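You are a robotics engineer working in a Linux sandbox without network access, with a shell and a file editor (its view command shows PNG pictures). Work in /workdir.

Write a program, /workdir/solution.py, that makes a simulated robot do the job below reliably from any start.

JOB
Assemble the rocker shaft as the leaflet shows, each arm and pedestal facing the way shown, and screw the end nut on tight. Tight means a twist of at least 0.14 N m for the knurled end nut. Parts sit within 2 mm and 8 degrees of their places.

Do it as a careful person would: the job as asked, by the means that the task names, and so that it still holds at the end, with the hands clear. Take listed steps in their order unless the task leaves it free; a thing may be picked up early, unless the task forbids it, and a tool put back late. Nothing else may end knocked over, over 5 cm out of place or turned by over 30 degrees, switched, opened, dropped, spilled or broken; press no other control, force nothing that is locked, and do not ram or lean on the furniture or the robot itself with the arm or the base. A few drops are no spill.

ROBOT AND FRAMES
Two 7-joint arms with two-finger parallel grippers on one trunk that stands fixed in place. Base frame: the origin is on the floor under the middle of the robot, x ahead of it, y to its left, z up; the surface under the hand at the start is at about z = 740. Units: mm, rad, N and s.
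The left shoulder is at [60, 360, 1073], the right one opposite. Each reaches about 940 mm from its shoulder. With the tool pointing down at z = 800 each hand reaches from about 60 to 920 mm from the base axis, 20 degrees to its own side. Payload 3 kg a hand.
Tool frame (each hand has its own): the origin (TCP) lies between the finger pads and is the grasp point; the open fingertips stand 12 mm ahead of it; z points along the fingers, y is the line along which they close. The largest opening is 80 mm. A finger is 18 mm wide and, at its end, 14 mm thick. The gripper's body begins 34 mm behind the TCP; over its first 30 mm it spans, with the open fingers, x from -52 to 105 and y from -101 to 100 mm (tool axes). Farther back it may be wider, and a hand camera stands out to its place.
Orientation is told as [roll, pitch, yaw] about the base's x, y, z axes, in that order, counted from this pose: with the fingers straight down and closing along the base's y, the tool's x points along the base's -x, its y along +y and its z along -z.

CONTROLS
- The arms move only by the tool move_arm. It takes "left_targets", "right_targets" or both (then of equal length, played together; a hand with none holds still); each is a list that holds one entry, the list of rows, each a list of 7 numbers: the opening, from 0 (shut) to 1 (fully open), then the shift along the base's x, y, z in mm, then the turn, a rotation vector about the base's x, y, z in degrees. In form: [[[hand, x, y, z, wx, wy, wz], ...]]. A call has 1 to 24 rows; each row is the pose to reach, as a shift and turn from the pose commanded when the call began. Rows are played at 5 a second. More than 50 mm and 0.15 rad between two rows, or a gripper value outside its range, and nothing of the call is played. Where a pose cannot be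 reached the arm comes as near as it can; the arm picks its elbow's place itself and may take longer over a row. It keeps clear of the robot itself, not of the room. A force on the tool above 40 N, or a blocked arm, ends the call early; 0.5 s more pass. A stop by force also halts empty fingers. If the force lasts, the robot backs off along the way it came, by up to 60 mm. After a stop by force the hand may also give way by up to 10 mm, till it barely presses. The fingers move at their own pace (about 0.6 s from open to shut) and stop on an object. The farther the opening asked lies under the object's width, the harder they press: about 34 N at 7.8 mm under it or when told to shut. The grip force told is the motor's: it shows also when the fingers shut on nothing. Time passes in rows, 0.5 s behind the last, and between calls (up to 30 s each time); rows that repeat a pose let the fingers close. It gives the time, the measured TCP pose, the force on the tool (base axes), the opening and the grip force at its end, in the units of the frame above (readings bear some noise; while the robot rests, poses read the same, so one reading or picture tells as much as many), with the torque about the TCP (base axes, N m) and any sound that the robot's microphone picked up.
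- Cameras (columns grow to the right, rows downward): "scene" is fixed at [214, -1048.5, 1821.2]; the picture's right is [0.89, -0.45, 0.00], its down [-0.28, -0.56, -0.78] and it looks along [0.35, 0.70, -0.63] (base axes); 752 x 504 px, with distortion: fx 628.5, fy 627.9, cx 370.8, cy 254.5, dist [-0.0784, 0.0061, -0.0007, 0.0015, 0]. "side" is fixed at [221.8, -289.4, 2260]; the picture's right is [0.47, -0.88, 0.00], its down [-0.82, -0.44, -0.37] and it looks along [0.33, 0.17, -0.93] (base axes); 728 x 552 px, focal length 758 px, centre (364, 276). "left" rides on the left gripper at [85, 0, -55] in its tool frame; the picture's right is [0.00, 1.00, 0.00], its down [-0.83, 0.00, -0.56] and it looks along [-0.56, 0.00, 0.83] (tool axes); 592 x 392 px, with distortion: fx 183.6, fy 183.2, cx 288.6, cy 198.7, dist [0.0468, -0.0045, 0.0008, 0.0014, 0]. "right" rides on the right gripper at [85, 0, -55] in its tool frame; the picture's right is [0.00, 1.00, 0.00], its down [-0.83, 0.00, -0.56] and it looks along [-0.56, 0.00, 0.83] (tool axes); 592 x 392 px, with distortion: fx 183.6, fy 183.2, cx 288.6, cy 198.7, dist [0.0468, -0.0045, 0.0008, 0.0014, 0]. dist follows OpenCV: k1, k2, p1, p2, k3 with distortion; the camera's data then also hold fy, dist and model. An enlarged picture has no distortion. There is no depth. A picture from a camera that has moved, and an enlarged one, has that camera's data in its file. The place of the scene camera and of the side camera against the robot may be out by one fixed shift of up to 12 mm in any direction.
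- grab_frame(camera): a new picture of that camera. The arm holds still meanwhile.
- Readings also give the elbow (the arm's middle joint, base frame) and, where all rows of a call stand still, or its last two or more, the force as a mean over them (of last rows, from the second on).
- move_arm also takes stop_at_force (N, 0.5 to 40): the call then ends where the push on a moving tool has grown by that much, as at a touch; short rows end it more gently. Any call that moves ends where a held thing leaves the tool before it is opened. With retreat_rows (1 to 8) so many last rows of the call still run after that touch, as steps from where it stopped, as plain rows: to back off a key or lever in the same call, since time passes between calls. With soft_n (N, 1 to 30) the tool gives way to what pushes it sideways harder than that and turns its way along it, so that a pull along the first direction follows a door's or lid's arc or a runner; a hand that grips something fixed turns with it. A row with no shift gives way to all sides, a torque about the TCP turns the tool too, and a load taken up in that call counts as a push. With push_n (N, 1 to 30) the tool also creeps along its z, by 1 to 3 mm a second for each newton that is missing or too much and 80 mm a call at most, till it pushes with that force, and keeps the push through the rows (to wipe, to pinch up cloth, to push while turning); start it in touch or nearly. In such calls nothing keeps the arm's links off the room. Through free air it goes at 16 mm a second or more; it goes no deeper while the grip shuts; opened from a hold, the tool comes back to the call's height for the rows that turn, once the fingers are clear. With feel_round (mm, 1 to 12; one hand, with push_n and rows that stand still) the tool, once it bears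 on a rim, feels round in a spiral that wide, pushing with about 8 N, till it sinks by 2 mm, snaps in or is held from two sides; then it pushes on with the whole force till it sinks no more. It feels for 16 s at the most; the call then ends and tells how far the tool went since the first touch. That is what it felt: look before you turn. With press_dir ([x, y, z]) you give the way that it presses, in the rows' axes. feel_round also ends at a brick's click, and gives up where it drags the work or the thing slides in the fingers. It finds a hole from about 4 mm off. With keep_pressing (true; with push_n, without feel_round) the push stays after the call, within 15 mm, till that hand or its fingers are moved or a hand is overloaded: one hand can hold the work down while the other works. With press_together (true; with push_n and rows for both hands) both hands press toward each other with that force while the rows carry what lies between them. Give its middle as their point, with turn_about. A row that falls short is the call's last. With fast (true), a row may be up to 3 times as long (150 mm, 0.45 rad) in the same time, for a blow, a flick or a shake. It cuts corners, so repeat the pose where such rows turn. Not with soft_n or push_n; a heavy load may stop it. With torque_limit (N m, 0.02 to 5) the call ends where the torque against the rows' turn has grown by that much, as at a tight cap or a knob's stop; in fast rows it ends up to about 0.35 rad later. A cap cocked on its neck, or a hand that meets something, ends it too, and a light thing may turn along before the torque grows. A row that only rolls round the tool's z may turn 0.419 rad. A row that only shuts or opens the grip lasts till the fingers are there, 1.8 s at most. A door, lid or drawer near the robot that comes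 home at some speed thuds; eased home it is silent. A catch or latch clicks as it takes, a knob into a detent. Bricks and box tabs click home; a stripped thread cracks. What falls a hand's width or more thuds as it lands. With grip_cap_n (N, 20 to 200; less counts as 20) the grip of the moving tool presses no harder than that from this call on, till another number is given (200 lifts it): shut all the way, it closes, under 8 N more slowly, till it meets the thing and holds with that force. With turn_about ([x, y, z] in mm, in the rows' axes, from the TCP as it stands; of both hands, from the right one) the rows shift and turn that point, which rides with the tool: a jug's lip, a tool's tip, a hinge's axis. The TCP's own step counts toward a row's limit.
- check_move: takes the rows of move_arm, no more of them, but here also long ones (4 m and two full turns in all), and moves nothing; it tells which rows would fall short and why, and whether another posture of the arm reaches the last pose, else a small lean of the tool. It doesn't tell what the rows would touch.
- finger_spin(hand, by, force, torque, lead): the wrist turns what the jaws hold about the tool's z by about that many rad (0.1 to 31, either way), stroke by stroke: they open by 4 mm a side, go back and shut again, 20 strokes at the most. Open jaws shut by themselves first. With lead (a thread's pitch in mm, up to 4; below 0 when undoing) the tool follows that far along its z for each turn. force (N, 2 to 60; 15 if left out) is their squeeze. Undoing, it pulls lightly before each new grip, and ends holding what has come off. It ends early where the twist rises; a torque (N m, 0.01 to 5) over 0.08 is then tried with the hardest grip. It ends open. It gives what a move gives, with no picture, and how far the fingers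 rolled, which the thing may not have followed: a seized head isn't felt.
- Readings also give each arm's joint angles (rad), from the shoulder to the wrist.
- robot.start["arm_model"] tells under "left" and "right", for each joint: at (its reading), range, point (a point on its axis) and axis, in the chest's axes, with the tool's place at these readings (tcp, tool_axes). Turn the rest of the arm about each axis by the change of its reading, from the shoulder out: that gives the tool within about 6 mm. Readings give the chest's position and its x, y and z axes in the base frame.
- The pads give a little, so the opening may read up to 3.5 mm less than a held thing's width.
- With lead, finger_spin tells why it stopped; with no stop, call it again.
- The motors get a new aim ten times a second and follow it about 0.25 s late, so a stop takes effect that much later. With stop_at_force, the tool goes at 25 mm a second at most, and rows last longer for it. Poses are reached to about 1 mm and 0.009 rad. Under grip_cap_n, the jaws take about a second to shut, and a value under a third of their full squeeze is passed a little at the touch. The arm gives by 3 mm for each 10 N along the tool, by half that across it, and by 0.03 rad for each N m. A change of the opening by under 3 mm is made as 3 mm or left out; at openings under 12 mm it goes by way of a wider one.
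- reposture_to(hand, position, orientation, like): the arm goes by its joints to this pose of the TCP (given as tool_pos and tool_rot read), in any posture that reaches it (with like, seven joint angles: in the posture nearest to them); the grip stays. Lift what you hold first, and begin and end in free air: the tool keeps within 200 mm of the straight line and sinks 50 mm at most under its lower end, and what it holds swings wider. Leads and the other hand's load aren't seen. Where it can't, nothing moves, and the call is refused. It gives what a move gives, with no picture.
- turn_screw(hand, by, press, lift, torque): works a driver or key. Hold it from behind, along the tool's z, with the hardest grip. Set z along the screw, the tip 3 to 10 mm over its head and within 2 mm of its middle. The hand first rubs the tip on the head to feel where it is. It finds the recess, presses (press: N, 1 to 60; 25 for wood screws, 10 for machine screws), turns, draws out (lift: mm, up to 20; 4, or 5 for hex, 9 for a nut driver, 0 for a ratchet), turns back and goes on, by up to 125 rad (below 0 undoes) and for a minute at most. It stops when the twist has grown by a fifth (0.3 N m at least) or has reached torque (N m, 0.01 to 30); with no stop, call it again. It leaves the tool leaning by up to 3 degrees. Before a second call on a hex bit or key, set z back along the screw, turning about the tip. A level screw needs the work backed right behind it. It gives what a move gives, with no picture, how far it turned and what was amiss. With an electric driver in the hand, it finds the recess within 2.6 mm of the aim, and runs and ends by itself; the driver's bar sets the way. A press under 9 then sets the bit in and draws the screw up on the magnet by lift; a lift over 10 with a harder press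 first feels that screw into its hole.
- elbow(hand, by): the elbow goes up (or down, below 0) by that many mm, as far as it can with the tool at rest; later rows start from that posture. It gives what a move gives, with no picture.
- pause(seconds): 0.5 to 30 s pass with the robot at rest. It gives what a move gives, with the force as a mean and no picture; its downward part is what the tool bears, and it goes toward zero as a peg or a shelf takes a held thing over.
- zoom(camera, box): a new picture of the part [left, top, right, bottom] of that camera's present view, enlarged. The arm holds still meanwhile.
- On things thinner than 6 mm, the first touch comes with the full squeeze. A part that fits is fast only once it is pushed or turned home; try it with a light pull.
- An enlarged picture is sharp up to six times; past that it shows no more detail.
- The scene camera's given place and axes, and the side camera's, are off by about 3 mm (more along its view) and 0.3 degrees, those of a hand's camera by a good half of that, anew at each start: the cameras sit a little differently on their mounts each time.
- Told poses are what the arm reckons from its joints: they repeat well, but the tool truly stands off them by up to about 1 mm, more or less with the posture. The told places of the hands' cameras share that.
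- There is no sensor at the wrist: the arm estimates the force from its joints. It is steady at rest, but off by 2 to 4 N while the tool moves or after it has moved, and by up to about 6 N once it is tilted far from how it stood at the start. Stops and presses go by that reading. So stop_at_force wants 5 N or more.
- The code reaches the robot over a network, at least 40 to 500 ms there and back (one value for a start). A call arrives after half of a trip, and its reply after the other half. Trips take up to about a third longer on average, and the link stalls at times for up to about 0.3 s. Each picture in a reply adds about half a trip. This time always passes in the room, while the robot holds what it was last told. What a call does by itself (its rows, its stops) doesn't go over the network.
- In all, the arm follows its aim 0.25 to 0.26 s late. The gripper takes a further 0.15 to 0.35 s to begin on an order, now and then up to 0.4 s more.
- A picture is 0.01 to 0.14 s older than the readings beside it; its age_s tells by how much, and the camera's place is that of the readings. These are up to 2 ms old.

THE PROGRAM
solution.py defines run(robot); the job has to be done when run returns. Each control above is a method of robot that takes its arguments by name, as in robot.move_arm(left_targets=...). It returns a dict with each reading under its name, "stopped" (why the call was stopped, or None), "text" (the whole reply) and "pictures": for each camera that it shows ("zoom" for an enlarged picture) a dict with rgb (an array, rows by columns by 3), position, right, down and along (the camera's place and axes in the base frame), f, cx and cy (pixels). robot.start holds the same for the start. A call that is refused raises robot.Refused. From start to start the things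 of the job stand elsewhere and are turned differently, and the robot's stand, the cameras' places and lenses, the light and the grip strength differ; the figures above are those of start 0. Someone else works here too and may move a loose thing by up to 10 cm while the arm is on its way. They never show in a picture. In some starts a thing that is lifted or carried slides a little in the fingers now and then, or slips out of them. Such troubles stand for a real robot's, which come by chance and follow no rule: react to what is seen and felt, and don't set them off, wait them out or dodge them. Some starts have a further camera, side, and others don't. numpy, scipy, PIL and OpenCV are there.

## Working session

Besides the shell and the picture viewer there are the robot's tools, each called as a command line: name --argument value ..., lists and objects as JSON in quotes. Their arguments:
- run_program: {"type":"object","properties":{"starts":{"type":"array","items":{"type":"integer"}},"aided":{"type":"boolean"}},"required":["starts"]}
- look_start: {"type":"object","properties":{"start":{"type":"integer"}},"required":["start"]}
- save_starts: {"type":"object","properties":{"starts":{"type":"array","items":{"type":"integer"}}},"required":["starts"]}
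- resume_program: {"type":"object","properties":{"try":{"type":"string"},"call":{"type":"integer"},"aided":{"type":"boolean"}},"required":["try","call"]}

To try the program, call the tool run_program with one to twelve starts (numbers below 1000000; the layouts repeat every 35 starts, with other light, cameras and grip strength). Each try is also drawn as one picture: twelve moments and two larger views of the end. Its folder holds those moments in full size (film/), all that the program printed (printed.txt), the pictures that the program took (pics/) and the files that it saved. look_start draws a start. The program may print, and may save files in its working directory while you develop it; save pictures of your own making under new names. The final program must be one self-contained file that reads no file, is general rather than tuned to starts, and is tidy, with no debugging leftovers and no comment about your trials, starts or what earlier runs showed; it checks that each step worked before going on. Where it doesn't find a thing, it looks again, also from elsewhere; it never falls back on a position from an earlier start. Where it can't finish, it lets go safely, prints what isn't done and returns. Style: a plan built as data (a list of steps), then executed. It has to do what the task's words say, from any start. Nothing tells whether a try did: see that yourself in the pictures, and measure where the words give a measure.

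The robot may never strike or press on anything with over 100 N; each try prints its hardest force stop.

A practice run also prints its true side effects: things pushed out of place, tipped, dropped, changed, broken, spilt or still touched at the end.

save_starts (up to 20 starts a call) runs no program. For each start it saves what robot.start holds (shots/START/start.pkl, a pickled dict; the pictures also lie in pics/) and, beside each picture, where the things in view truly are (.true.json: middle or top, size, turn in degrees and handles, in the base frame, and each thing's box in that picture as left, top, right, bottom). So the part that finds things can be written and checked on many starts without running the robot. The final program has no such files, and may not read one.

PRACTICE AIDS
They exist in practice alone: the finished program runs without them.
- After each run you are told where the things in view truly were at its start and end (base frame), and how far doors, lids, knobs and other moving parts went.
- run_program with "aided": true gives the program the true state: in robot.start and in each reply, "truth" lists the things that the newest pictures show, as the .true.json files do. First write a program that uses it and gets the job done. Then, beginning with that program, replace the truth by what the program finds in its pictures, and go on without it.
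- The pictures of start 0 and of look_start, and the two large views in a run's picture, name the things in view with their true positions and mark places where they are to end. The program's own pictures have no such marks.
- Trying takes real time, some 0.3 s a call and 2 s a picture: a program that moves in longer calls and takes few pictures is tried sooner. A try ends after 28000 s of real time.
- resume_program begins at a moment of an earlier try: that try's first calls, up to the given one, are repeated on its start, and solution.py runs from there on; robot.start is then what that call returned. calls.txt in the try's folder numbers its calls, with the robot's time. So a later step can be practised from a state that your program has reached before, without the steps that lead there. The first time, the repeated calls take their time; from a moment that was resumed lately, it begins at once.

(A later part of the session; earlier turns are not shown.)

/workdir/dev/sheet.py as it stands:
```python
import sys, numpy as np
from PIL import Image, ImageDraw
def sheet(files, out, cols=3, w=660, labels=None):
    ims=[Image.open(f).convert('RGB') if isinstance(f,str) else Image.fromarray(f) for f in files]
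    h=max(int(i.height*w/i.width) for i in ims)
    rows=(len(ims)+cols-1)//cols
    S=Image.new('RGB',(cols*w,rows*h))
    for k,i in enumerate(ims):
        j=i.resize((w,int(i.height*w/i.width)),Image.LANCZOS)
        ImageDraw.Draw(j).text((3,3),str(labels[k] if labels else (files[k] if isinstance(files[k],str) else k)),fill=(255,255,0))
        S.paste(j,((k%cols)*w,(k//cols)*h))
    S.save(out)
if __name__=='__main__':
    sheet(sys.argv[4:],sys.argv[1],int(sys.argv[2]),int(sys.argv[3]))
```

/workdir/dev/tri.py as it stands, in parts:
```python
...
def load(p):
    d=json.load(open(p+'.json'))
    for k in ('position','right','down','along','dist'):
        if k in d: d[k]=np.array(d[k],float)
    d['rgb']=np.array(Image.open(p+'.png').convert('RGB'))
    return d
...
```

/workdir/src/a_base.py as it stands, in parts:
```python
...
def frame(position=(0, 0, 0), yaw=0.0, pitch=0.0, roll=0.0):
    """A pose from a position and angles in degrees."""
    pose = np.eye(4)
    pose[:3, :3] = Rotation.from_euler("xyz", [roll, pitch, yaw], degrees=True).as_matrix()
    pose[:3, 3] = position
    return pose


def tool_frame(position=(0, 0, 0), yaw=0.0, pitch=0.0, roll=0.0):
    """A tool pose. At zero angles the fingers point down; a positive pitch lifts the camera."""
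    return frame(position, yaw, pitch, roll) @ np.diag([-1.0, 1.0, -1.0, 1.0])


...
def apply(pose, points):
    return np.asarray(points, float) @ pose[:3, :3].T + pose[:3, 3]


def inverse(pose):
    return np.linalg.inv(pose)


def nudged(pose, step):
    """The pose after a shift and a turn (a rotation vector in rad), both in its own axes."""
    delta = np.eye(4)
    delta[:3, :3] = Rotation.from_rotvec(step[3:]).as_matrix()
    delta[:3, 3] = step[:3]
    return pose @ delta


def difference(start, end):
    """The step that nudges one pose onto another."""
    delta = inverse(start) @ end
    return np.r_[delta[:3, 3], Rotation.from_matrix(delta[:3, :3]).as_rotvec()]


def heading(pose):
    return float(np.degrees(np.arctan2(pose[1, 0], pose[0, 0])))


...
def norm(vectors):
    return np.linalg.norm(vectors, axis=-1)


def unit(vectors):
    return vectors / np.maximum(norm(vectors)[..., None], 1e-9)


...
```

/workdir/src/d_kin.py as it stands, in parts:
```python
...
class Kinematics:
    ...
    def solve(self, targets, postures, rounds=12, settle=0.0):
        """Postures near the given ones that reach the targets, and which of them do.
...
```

View /workdir/dev/a.png

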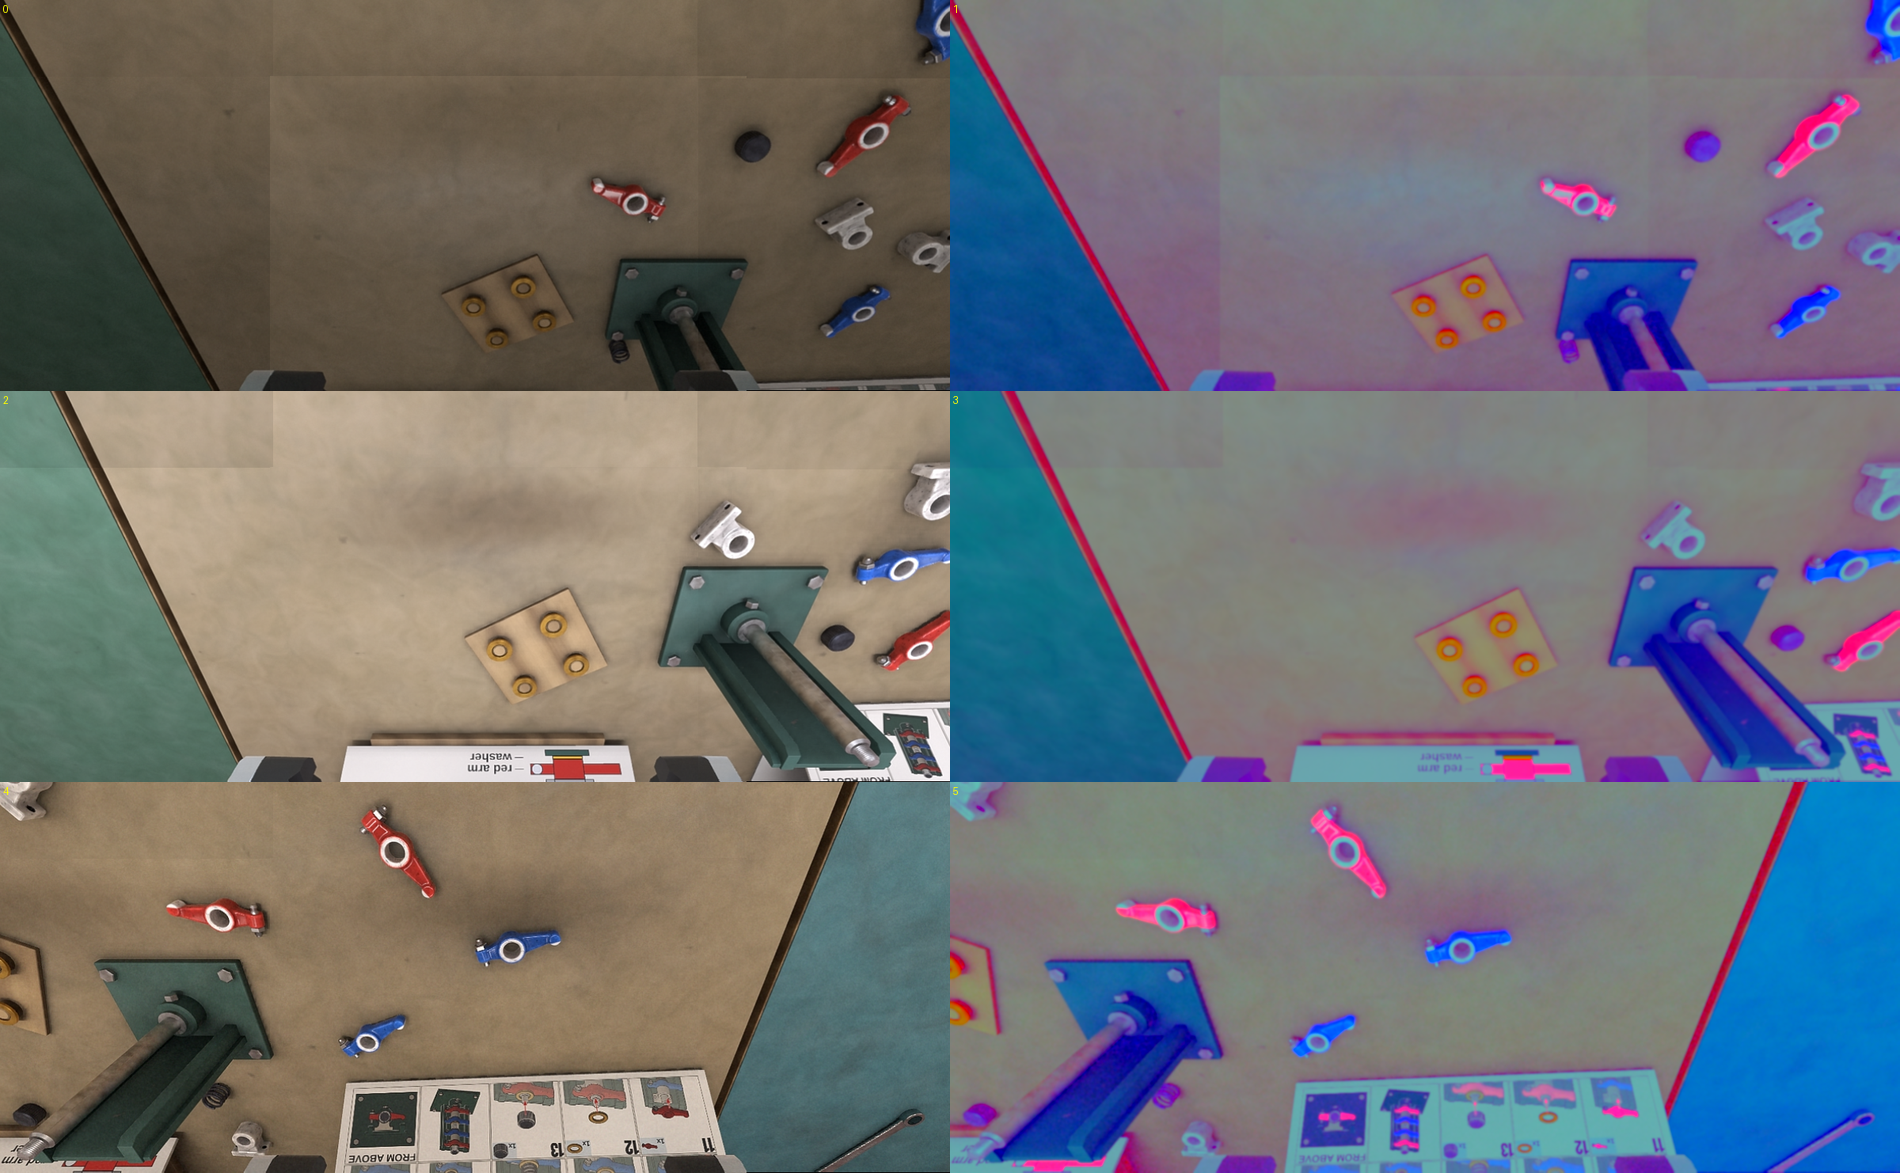

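```bash
cd /workdir; cat > src/b_shapes.py <<'E'
# -------------------------------------------------------------------------------------- shapes

@dataclass(eq=False)
class Shape:
    """Convex solids, given by their corners, and the edges drawn on their faces."""

    solids: list
    rims: list = field(default_factory=list)


def box(xs, ys, zs):
    return np.array(list(itertools.product(xs, ys, zs)), float)


def circle(radius, z, x=0.0, y=0.0):
    angles = np.linspace(0, 2 * np.pi, 32, endpoint=False)
    return np.c_[x + radius * np.cos(angles), y + radius * np.sin(angles), np.full(32, z)]


def cylinder(radius, zs, x=0.0, y=0.0):
    return np.vstack([circle(radius, z, x, y) for z in zs])


def end_rims(height, *radii):
    """Circles on both ends of a part, each with the way that it faces."""
    return [(circle(radius, z), way * UP) for radius in radii for z, way in ((0, -1), (height, 1))]


ARM = Shape([
    cylinder(13, (0, 18)),
    np.r_[box((-9, 9), (10,), (3, 15)), box((-3.5, 5.3), (35,), (4, 14))],
    cylinder(5.7, (3, 15), 2.4, 40.5),
    np.r_[box((-9, 9), (-10,), (3, 15)), box((-6, 5), (-22,), (4, 14))],
    box((-7, 5), (-33.5, -21), (2.5, 15.5)),
    box((-12, -7), (-31.5, -22.5), (4.5, 13.5)),
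    box((-17.5, 12.2), (-29.5, -24.5), (6.5, 11.5))], end_rims(18, 8.35, 11.7))
PEDESTAL = Shape([
    cylinder(14, (0, 22)),
    box((0, 22), (-12, 12), (1, 21)),
    box((21.3, 30), (-21, 21), (0, 22))], end_rims(22, 8.3))
WASHER = Shape([cylinder(14, (0, 3))], end_rims(3, 8.4))
SPRING = Shape([cylinder(11.5, (0, 24))])
NUT = Shape([cylinder(13, (0, 18))])

# The stand's frame is on the table, under the shaft.
SHOULDER, TIP = 186.0, 200.0
SHAFT = Shape([
    cylinder(8, (34, SHOULDER)),
    np.r_[circle(8, SHOULDER), circle(5, SHOULDER + 3)],
    cylinder(5, (SHOULDER, TIP))])
STAND = Shape([
    box((-55, 63), (-70, 70), (0, 8)),
    cylinder(20, (8, 30)),
    box((31, 38), (-40, 53), (8, 173)),
    box((15, 38), (36, 47), (8, 175)),
    box((18, 38), (-34, -24), (8, 175))] + SHAFT.solids)


def pad_edges(width):
    """The side of the finger pads that faces the camera, in the tool frame."""
    sides = [box((9,), (way * width / 2, way * (width / 2 + 7.5)), (-6, 12)) for way in (-1, 1)]
    return Shape([], [(side[[0, 1, 3, 2]], np.array([1.0, 0.0, 0.0])) for side in sides])


def gripper(width):
    """What the hand's camera sees of the gripper, in the tool frame."""
    solids = [box((-25, 25), (-105, 105), (-60, -34))]
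    for way in (-1, 1):
        inner, outer = way * width / 2, way * (width / 2 + 12)
        solids.append(box((-9, 9), (inner, outer), (-7, 12)))
        solids.append(np.r_[box((-9, 9), (inner, outer), (-6,)),
                            box((-11, 11), (inner + way * 8, outer + way * 16), (-36,))])
    return Shape(solids)
E
cat > src/c_vision.py <<'E'
# -------------------------------------------------------------------------------------- vision

class View:
    """A picture without distortion. The camera's axes are right, down and along."""

    def __init__(self, rgb, camera, lens, valid=None):
        self.camera, self.lens = camera, lens
        self.tone = np.log(cv2.GaussianBlur(rgb.astype(np.float32), (0, 0), 0.9) + 10)
        self.clear = np.ones(rgb.shape[:2], bool) if valid is None else valid

    def local(self, points):
        return (points - self.camera[:3, 3]) @ self.camera[:3, :3]

    def pixels(self, local):
        return local[..., :2] / local[..., 2:] * self.lens[0, 0] + self.lens[:2, 2]

    def project(self, points):
        return self.pixels(self.local(points))

    def on_level(self, pixel, z):
        ray = self.camera[:3, :3] @ np.linalg.solve(self.lens, [*pixel, 1.0])
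        return self.camera[:3, 3] + ray * (z - self.camera[2, 3]) / ray[2]

    def scale(self, point):
        """Pixels for each mm at that point."""
        return self.lens[0, 0] / self.local(point)[2]

    def silhouette(self, shape, pose, grow=0.0, corner=(0, 0), size=None):
        """The pixels that a shape covers, widened by some pixels, in a window of the picture."""
        mask = np.zeros(size or self.clear.shape, np.uint8)
        for solid in shape.solids:
            local = self.local(apply(pose, solid))
            ahead, behind = local[local[:, 2] > 8], local[local[:, 2] <= 8, None]
            cuts = ahead + (behind - ahead) * (ahead[:, 2:] - 8) / (ahead - behind)[..., 2:]
            flat = self.pixels(np.r_[ahead, cuts.reshape(-1, 3)]) - corner
            if len(flat):
                cv2.fillConvexPoly(mask, cv2.convexHull(np.int32(np.round(flat * 8))), 1, shift=3)
        return widened(mask, grow)

    def hide(self, shape, pose, grow=0.0):
        self.clear = self.clear & ~self.silhouette(shape, pose, grow)


def widened(mask, pixels):
    """A mask made wider, or narrower for a number below zero."""
    size = 2 * int(round(abs(pixels))) + 1
    disc = cv2.getStructuringElement(cv2.MORPH_ELLIPSE, (size, size))
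    return (cv2.dilate if pixels > 0 else cv2.erode)(mask.astype(np.uint8), disc) > 0


def sample(image, pixels):
    return cv2.remap(image.astype(np.float32, copy=False), np.float32(pixels), None, cv2.INTER_LINEAR)


def outline(view, shape, pose, spacing):
    """Points on a shape's visible edges, in its own frame, and their normals in the picture."""
    lines = []
    for solid in shape.solids:
        flat = np.float32(view.project(apply(pose, solid)))
        lines.append(solid[cv2.convexHull(flat, returnPoints=False)[:, 0]])
    eye = apply(inverse(pose), view.camera[:3, 3])
    lines += [rim for rim, facing in shape.rims if unit(eye - rim[0]) @ facing > 0.15]
    free = view.clear & ~view.silhouette(shape, pose, -1.5)
    points, normals = [np.zeros((0, 3))], [np.zeros((0, 2))]
    for index, line in enumerate(lines):
        loop = np.r_[line, line[:1]]
        sides = np.diff(view.project(apply(pose, loop)), axis=0)
        run = np.r_[0, np.cumsum(norm(sides))]
        marks = np.linspace(0, run[-1], int(np.clip(run[-1] / spacing, 8, 400)), endpoint=False)
        dots = np.transpose([np.interp(marks, run, column) for column in loop.T])
        mask = free if index < len(shape.solids) else view.clear
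        shown = sample(mask, view.project(apply(pose, dots))[None])[0] > 0.5
        points.append(dots[shown])
        normals.append(unit(sides[np.searchsorted(run, marks[shown], "right") - 1, ::-1] * (1, -1)))
    return np.vstack(points), np.vstack(normals)


def edge_evidence(view, shape, pose, offsets):
    """Edge strength across each outline point at offsets in mm, and how each nudge shifts it."""
    scale = view.scale(pose[:3, 3])
    points, normals = outline(view, shape, pose, max(2.0, 1.2 * scale))
    if not len(points):
        return np.zeros((0, len(offsets))), np.zeros((0, 6))
    flat = view.project(apply(pose, points))
    slopes = [np.sum((view.project(apply(nudged(pose, step), points)) - flat) * normals, 1)
              for step in 1e-3 * np.eye(6)]
    line = flat[:, None] + scale * offsets[:, None] * normals[:, None]
    across = normals[:, None]
    along = 0.4 * scale * across[..., ::-1] * (1, -1)
    change = sum(sample(view.tone, line + across + way * along) - sample(view.tone, line - across + way * along)
                 for way in (-1, 0, 1)) / 3
    grey = change.mean(2, keepdims=True)
    strength = np.hypot(grey[..., 0], 1.5 * norm(change - grey))
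    strength *= sample(view.clear, line) > 0.99
    return strength / (strength + 0.15), np.transpose(slopes) * 1e3 / scale


GUESSES = np.r_[np.zeros((1, 6)), np.random.default_rng(1).normal(size=(1500, 6))]


def fit(views, shape, pose, spread):
    """Lays a shape on the edges in the views; gives its pose and the share of it that they bear out.

    The spread says how far the pose may be off along and about its own axes, in mm and degrees.
    """
    spread = np.r_[spread[:3], np.radians(spread[3:])] + 1e-6
    first, share = pose, 0.0
    reach = 2.5 * max(spread[:3].max(), 20 * spread[3:].max()) + 1
    offsets = np.arange(-round(reach * 10), round(reach * 10) + 1) / 10
    for width in (1.0, 0.5, 0.25, 0, 0, 0, 0):
        strength, slopes = map(np.vstack, zip(*(edge_evidence(view, shape, pose, offsets) for view in views)))
        if len(slopes) < 12:
            return first, 0.0
        off = difference(first, pose) / spread
        if width:
            soft = cv2.GaussianBlur(strength, (0, 1), 0.8 * width * reach, sigmaY=1e-3)
            steps = width * GUESSES
            cells = np.int32(np.round(10 * ((steps * spread) @ slopes.T - offsets[0])))
            score = soft[np.arange(len(soft)), np.clip(cells, 0, len(offsets) - 1)].mean(1)
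            step = steps[np.argmax(score - 0.002 * np.sum((steps + off) ** 2, 1))]
        else:
            peaks = (strength > np.roll(strength, 1, 1)) & (strength >= np.roll(strength, -1, 1))
            best = np.argmax(strength * peaks * np.exp(-offsets ** 2 / 2), 1)
            miss, sharp = offsets[best], (strength * peaks)[np.arange(len(best)), best]
            share = float(np.mean((np.abs(miss) < 0.8) & (sharp > 0.25)))
            weights = sharp * np.maximum(1 - (miss / 1.5) ** 2, 0) ** 2
            terms = slopes * spread
            step = np.linalg.solve(terms.T * weights @ terms + np.eye(6), terms.T * weights @ miss - off)
        pose = nudged(pose, step * spread)
    return pose, share
E
cat > dev/lib.py <<'E'
import glob,json,sys,time,pickle,os
sys.path.insert(0,'/workdir/dev')
def source(upto='z'):
    return '\n\n'.join(open(f).read() for f in sorted(glob.glob('/workdir/src/*.py')) if os.path.basename(f)[0]<=upto)
open('/tmp/all.py','w').write(source())
exec(compile(source(),'/tmp/all.py','exec'))
from sheet import sheet
from PIL import Image
def loadpic(p):
    d=json.load(open(p+'.json'))
    d['rgb']=np.array(Image.open(p+'.png').convert('RGB'))
    return d
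def cam_of(d):
    c=np.eye(4); c[:3]=np.transpose([d[k] for k in ('right','down','along','position')]); return c
def lens_of(d): return np.array([[d['f'],0,d['cx']],[0,d['f'],d['cy']],[0,0,1.]])
def view_of(d):
    v=View(d['rgb'],cam_of(d),lens_of(d)); return v
def rgb_of(view): return (np.exp(view.tone)-10).clip(0,255).astype(np.uint8)
def draw(view,items,k=1,img=None,gain=1):
    im=rgb_of(view) if img is None else img
    im=(im*float(gain)).clip(0,255).astype(np.uint8)
    im=cv2.resize(im,None,fx=k,fy=k,interpolation=cv2.INTER_CUBIC)
    for it in items:
        shape,pose=it[:2]; col=it[2] if len(it)>2 else (0,255,0)
        p,n=outline(view,shape,pose,4/k)
        for u,v in (view.project(apply(pose,p))+0.5)*k-0.5: cv2.circle(im,(int(round(u)),int(round(v))),0 if k<2 else 1,col,-1)
    return im
def crop(im,view,P,half,k=1):
    u,v=((view.project(np.array(P,float))+.5)*k).astype(int); h=int(half*view.scale(np.array(P,float))*k)
    return cv2.getRectSubPix(im,(2*h,2*h),(float(u),float(v)))
E
cat > dev/t2.py <<'E'
from lib import *
def part(c,yaw,o,z=740):
    p=frame((*c,z),yaw); return frame(apply(p,[*o,0]),yaw+90)
ims=[]
for n,sh,p in [(n,ARM,part((536,35),-141,(6.3,2.2))) for n in (5,10,26,32)]+[(n,PEDESTAL,part((613,-93),-67,(0,-8))) for n in (15,20)]:
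    d=loadpic(f'runs/005_start0/pics/{n:03d}_zoom'); v=view_of(d)
    t=time.time(); q,s=fit([v],sh,p,np.array([2.5,2.5,1.5,0,0,3])); print(n,np.round(q[:3,3]-p[:3,3],1),round(heading(q)-heading(p),1),round(s,2),round(time.time()-t,2))
    ims.append(crop(draw(v,[(sh,q)],3,d['rgb']),v,q[:3,3]+(0,0,9),48 if sh is ARM else 38,3))
sheet(ims,'dev/a.png',3,640)
E
python3 dev/t2.py
```

```text
5 [-2.9 -0.6  0.1] 0.5 0.9 0.09
10 [-1.5 -0.7 -1. ] 0.6 0.79 0.08
26 [ 0.4 -1.3 -1. ] 0.1 0.81 0.08
32 [-1.1  0.4 -2.1] 1.2 0.78 0.08
15 [-2.2 -0.7  0.1] -0.2 0.95 0.06
20 [-0.5 -0.9 -1.9] 0.1 0.91 0.05
```

View /workdir/dev/a.png

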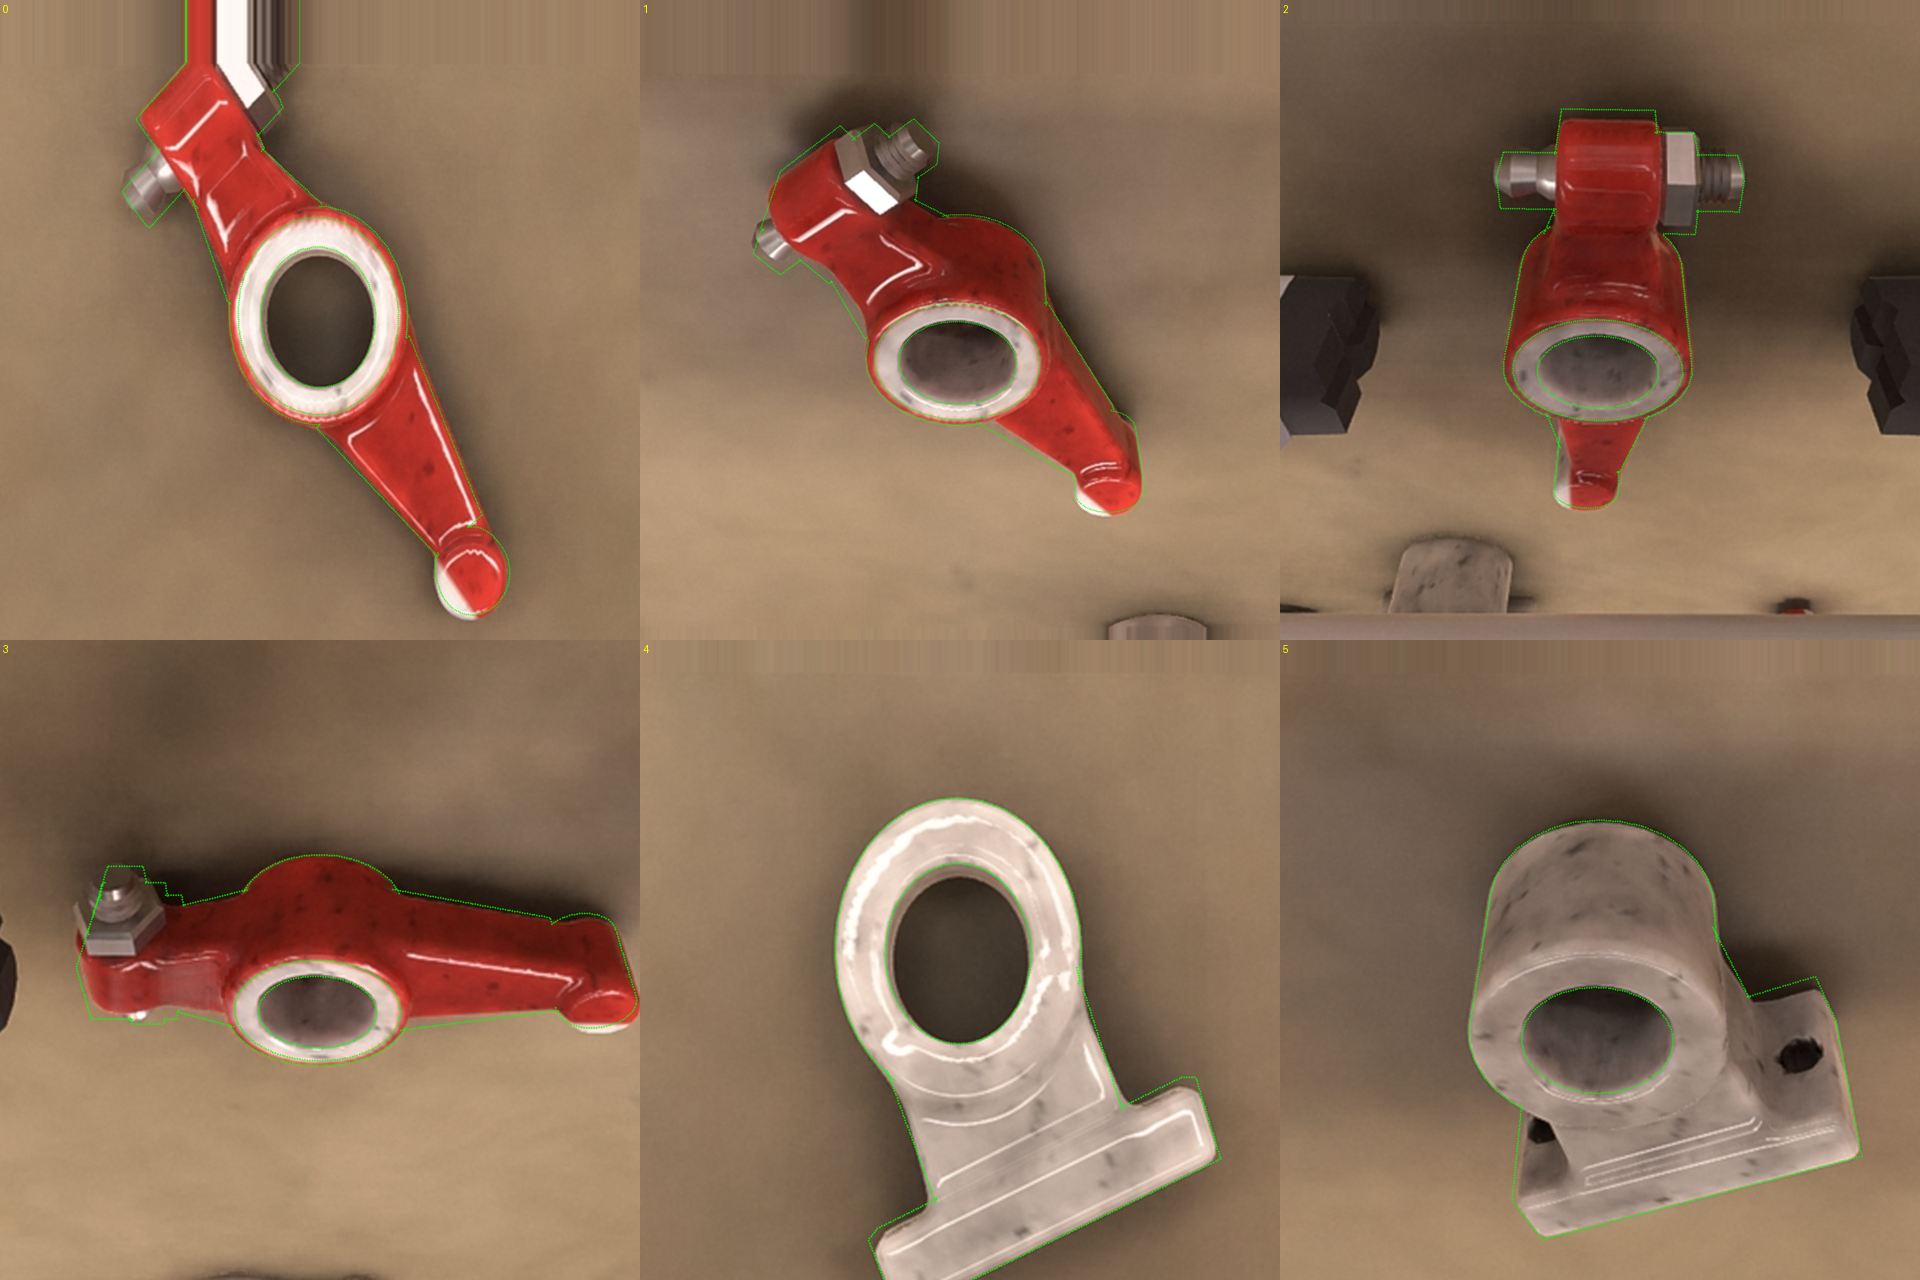

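```bash
cd /workdir; python3 - <<'E'
import re
s=open('src/b_shapes.py').read()
s=s.replace('''    box((-7, 5), (-33.5, -21), (2.5, 15.5)),
    box((-12, -7), (-31.5, -22.5), (4.5, 13.5)),
    box((-17.5, 12.2), (-29.5, -24.5), (6.5, 11.5))], end_rims(18, 8.35, 11.7))''','''    *(cylinder(radius, xs, 9, -27)[:, ::-1]
      for radius, xs in ((6.5, (-7, 5)), (5.4, (-11.5, -7)), (2.9, (-17.5, 12.2))))],
    end_rims(18, 8.35, 11.7))''')
open('src/b_shapes.py','w').write(s)
E
ls runs/004_start0/pics/*.png | tr '\n' ' '; cat > dev/t2.py <<'E'
from lib import *
ims=[]
for f in sorted(glob.glob('runs/004_start0/pics/*zoom.png'))[:9]:
    d=loadpic(f[:-4]); v=view_of(d)
    p=frame((770,-80,740))
    t=time.time(); q,s=fit([v],STAND,p,np.array([2.5,2.5,1.5,0.2,0.2,0.5])); print(f[-12:],np.round(d['position']),np.round(q[:3,3]-p[:3,3],1),round(heading(q)-heading(p),1),round(s,2),round(time.time()-t,2))
    ims.append(draw(v,[(STAND,q)],1,d['rgb'],1.3))
sheet(ims,'dev/a.png',3,640)
E
python3 dev/t2.py
```

```text
runs/004_start0/pics/000_left.png runs/004_start0/pics/000_right.png runs/004_start0/pics/000_scene.png runs/004_start0/pics/000_side.png runs/004_start0/pics/003_right.png runs/004_start0/pics/005_zoom.png runs/004_start0/pics/006_right.png runs/004_start0/pics/007_zoom.png runs/004_start0/pics/008_zoom.png runs/004_start0/pics/010_right.png runs/004_start0/pics/011_zoom.png runs/004_start0/pics/013_right.png runs/004_start0/pics/014_zoom.png runs/004_start0/pics/015_right.png runs/004_start0/pics/016_zoom.png runs/004_start0/pics/019_right.png runs/004_start0/pics/020_zoom.png runs/004_start0/pics/021_right.png runs/004_start0/pics/022_zoom.png runs/004_start0/pics/023_zoom.png runs/004_start0/pics/026_right.png runs/004_start0/pics/027_zoom.png runs/004_start0/pics/029_zoom.png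 runs/004_start0/pics/032_left.png runs/004_start0/pics/033_zoom.png runs/004_start0/pics/034_left.png runs/004_start0/pics/036_zoom.png runs/004_start0/pics/037_zoom.png 005_zoom.png [ 575.  -61. 1055.] [ 1.6 -1.  -1.6] 0.1 0.95 0.13
007_zoom.png [ 575.  -61. 1055.] [ 1.1 -1.6 -3.7] 0.1 0.94 0.07
008_zoom.png [  214. -1048.  1821.] [6.8 6.1 3.6] -0.4 0.86 0.06
011_zoom.png [560. -61. 936.] [ 0.5 -1.2 -3.3] 0.1 0.84 0.16
014_zoom.png [560. -61. 936.] [ 2.9 -1.  -3.5] -0.1 0.93 0.05
016_zoom.png [560. -61. 936.] [ 2.1 -1.  -1.8] -0.0 0.94 0.06
020_zoom.png [ 692. -300. 1035.] [ 1.3 -1.7 -1.7] 0.4 0.82 0.12
022_zoom.png [ 692. -300. 1035.] [-0.  -4.  -0.9] 0.0 0.85 0.06
023_zoom.png [  214. -1048.  1821.] [ 2.5 -0.9 -0.1] -0.6 0.28 0.09
```

View /workdir/dev/a.png

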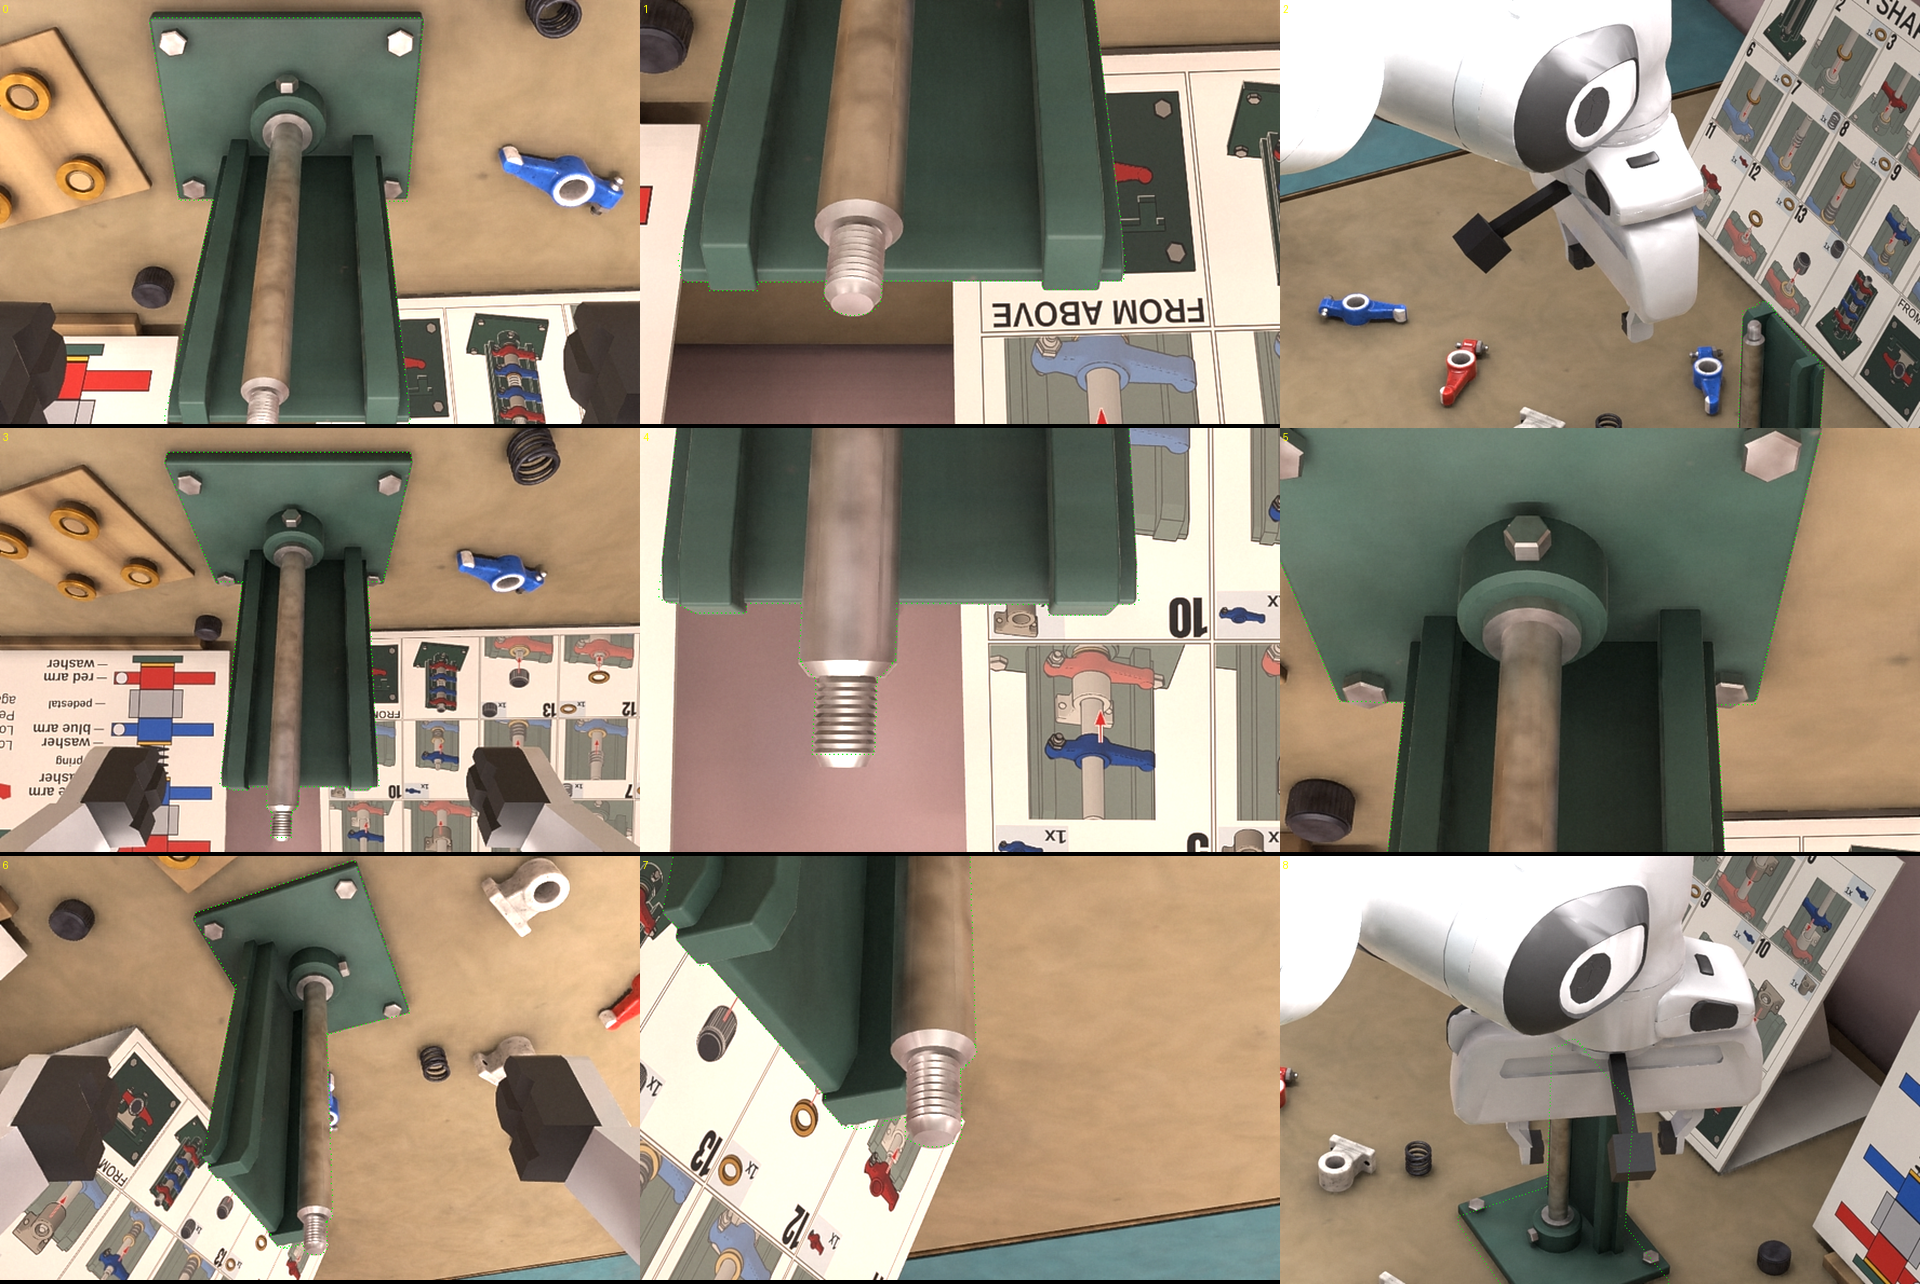

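```bash
cd /workdir; python3 - <<'E'
s=open('src/b_shapes.py').read()
s=s.replace("SHOULDER, TIP = 186.0, 200.0","SHOULDER, TIP = 186.0, 202.0")
s=s.replace("    cylinder(5, (SHOULDER, TIP))])","    np.r_[cylinder(5, (SHOULDER, TIP - 2)), circle(3.3, TIP)]])")
s=s.replace("box((9,), (way * width / 2, way * (width / 2 + 7.5)), (-6, 12))","box((8.75,), (way * width / 2, way * (width / 2 + 7.6)), (-5.6, 12.2))")
open('src/b_shapes.py','w').write(s)
E
cat > dev/t2.py <<'E'
from lib import *
ims=[];R=[]
def tool_of(r,h): return tool_frame(r[h+'_tool_pos'],*np.degrees(r[h+'_tool_rot'])[::-1])
for s in range(35,47):
    D=pickle.load(open(f'runs/008_start{s}/data.pkl','rb'))
    for h in HANDS:
        out=[]
        for tag in ('open','shut'):
            _,_,d,r=[x for x in D if x[0]==tag and x[1]==h][0]
            v=view_of(d); T=tool_of(r,h); sh=pad_edges(r[h+'_gripper_width'])
            q,sc=fit([v],sh,T,np.array([2,2,2,0,0,0])); out+=[*difference(T,q)[:3],sc]
            if s in(35,38,42) and h=='right': ims.append(draw(v,[(sh,q),(gripper(r[h+'_gripper_width']),q,(255,0,0))],2,d['rgb'],1.6))
        R.append(out); 
        if s<41: print(s,h,np.round(out,2),np.round((inverse(T)@cam_of(d))[:3,3],1),r[h+'_gripper_width'])
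R=np.array(R); print(R.mean(0).round(2),R.std(0).round(2),(R[:,:4]-R[:,4:]).std(0).round(2))
sheet(ims,'dev/a.png',2,800)
E
python3 dev/t2.py
```

```text
35 left [-2.39 -3.23 -0.81  0.51 -1.12  1.06 -1.49  0.38] [ 84.7   1.1 -55. ] 0.0
35 right [-3.48  3.26 -1.22  0.53 -1.74 -0.59 -2.12  0.4 ] [ 85.3  -1.1 -55.6] 0.0
36 left [-1.39  1.57 -3.17  0.55 -1.95 -0.22 -2.52  0.41] [ 85.    0.7 -54.8] 0.0
36 right [-3.02 -1.   -2.54  0.55 -2.42  0.49 -2.69  0.41] [ 84.6  -0.9 -55.5] 0.0
37 left [-3.42  2.69 -0.23  0.6   2.31 -0.96 -1.78  0.67] [ 84.7  -1.5 -54.8] 0.0
37 right [ 3.13  0.81 -2.08  0.65 -0.64 -0.01 -1.75  0.47] [ 85.7   1.1 -55.4] 0.0
38 left [ 0.11 -1.06 -1.17  0.55 -1.9   0.51 -1.7   0.5 ] [ 84.5   1.2 -55.2] 0.0
38 right [-2.78 -4.01 -1.08  0.69 -1.65 -0.21 -1.68  0.41] [ 85.1  -1.1 -55.8] 0.0
39 left [-0.89 -2.35 -2.88  0.64 -1.11  0.93 -2.7   0.41] [ 85.   -0.8 -54.9] 0.0
39 right [-0.11 -0.46 -4.8   0.62  1.44 -0.26 -0.41  0.54] [ 85.1   0.9 -55.3] 0.0
40 left [ 0.84  0.32 -2.81  0.63  1.88  0.39 -0.63  0.61] [ 83.9  -0.3 -55. ] 0.0
40 right [-1.38 -1.47 -2.55  0.65  1.99  1.   -0.16  0.5 ] [ 86.3   0.4 -55.4] 0.0
[-0.42 -0.28 -2.    0.62  0.07  0.18 -1.28  0.52] [2.29 2.03 1.24 0.05 1.67 0.75 1.07 0.1 ] [2.9  2.37 1.82 0.09]
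```

View /workdir/dev/a.png

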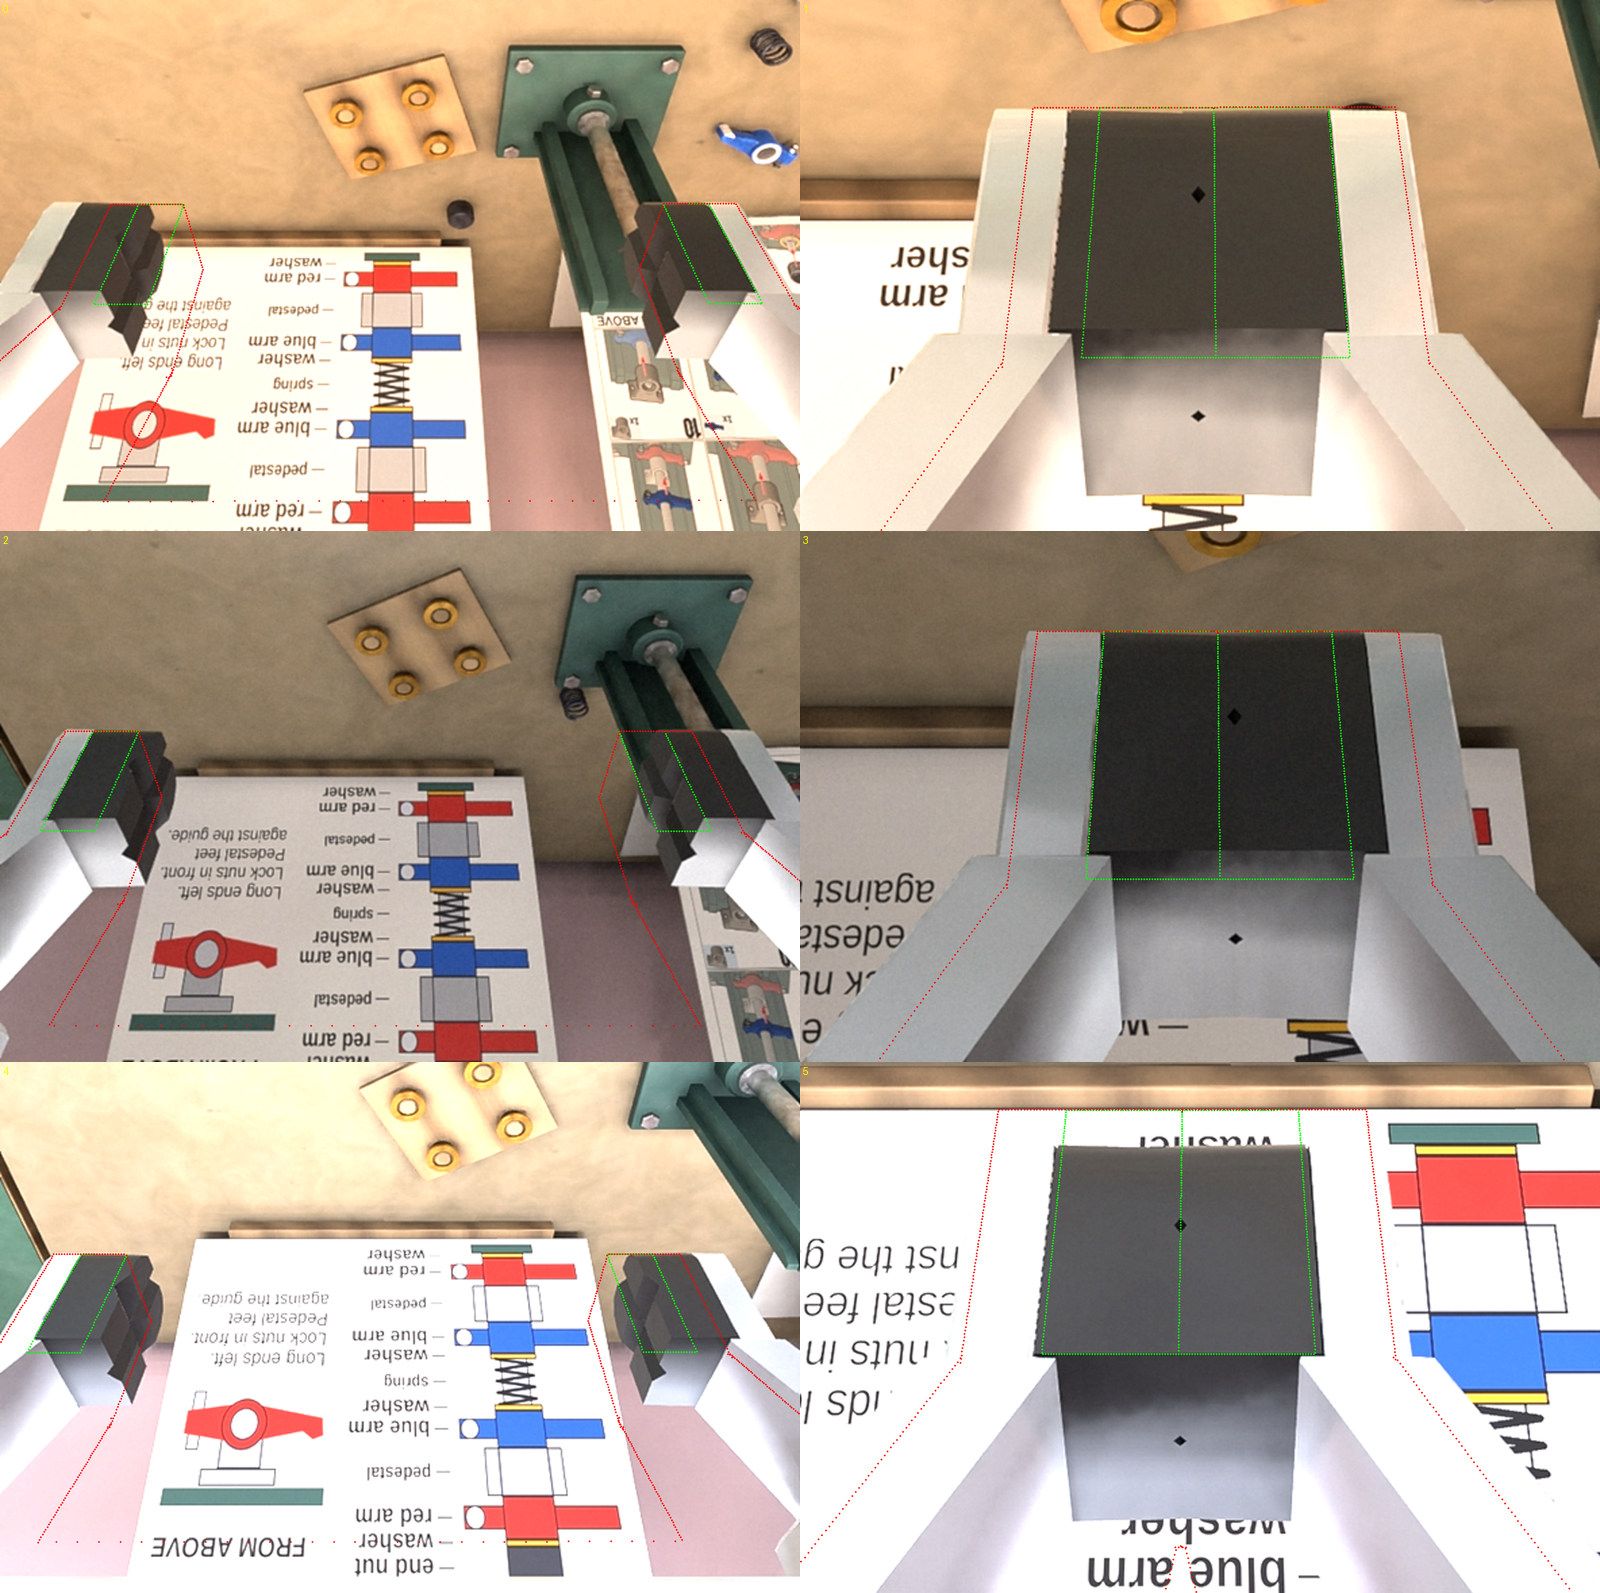

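```bash
cd /workdir; cat > dev/t2.py <<'E'
from lib import *
st=pickle.load(open('shots/0/start.pkl','rb'))
def tool_of(r,h): return tool_frame(r[h+'_tool_pos'],*np.degrees(r[h+'_tool_rot'])[::-1])
M=inverse(tool_of(st,'right'))@cam_of(st['pictures']['right']); print(M.round(4))
for l in (3,9,20):
    s2=pickle.load(open(f'shots/{l}/start.pkl','rb')); print((inverse(tool_of(s2,'left'))@cam_of(s2['pictures']['left']))[:3,2:].round(3).T.tolist(), s2['pictures']['left']['f'])
yy,zz=np.meshgrid(np.arange(-65,65,.1),np.arange(20,-15,-.1)); P=np.dstack([np.full_like(yy,8.75),yy,zz])
ims=[];acc={'open':[],'shut':[]}
for s in range(35,47):
    D=pickle.load(open(f'runs/008_start{s}/data.pkl','rb'))
    for h in HANDS:
        for tag in ('open','shut'):
            _,_,d,r=[x for x in D if x[0]==tag and x[1]==h][0]
            v=View(d['rgb'],M,lens_of(d)); acc[tag].append(sample(d['rgb'],v.project(P)))
def grid(im):
    im=(im*1.5).clip(0,255).astype(np.uint8).copy()
    for y in range(-60,61,10): cv2.line(im,(650+y*10,0),(650+y*10,12),(255,0,0)); cv2.line(im,(650+y*10,195),(650+y*10,205),(255,0,0))
    for z in range(-10,20,5): 
        for u in (0,150,645,1140): cv2.line(im,(u,200-z*10),(u+12,200-z*10),(255,0,0))
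    return im
sheet([grid(np.mean(acc['open'],0)),grid(acc['open'][3]),grid(np.mean(acc['shut'],0)),grid(acc['shut'][3])],'dev/a.png',1,1300)
E
python3 dev/t2.py
```

```text
[[ 4.000e-04 -8.275e-01 -5.615e-01  8.440e+01]
 [ 1.000e+00  7.000e-04 -3.000e-04  1.000e+00]
 [ 6.000e-04 -5.615e-01  8.275e-01 -5.550e+01]
 [ 0.000e+00  0.000e+00  0.000e+00  1.000e+00]]
[[-0.562, 0.0, 0.827], [84.487, 1.264, -55.067]] 183.6
[[-0.564, 0.0, 0.826], [83.909, 0.368, -54.632]] 183.6
[[-0.562, -0.0, 0.827], [85.5, -1.3, -55.1]] 183.6
```

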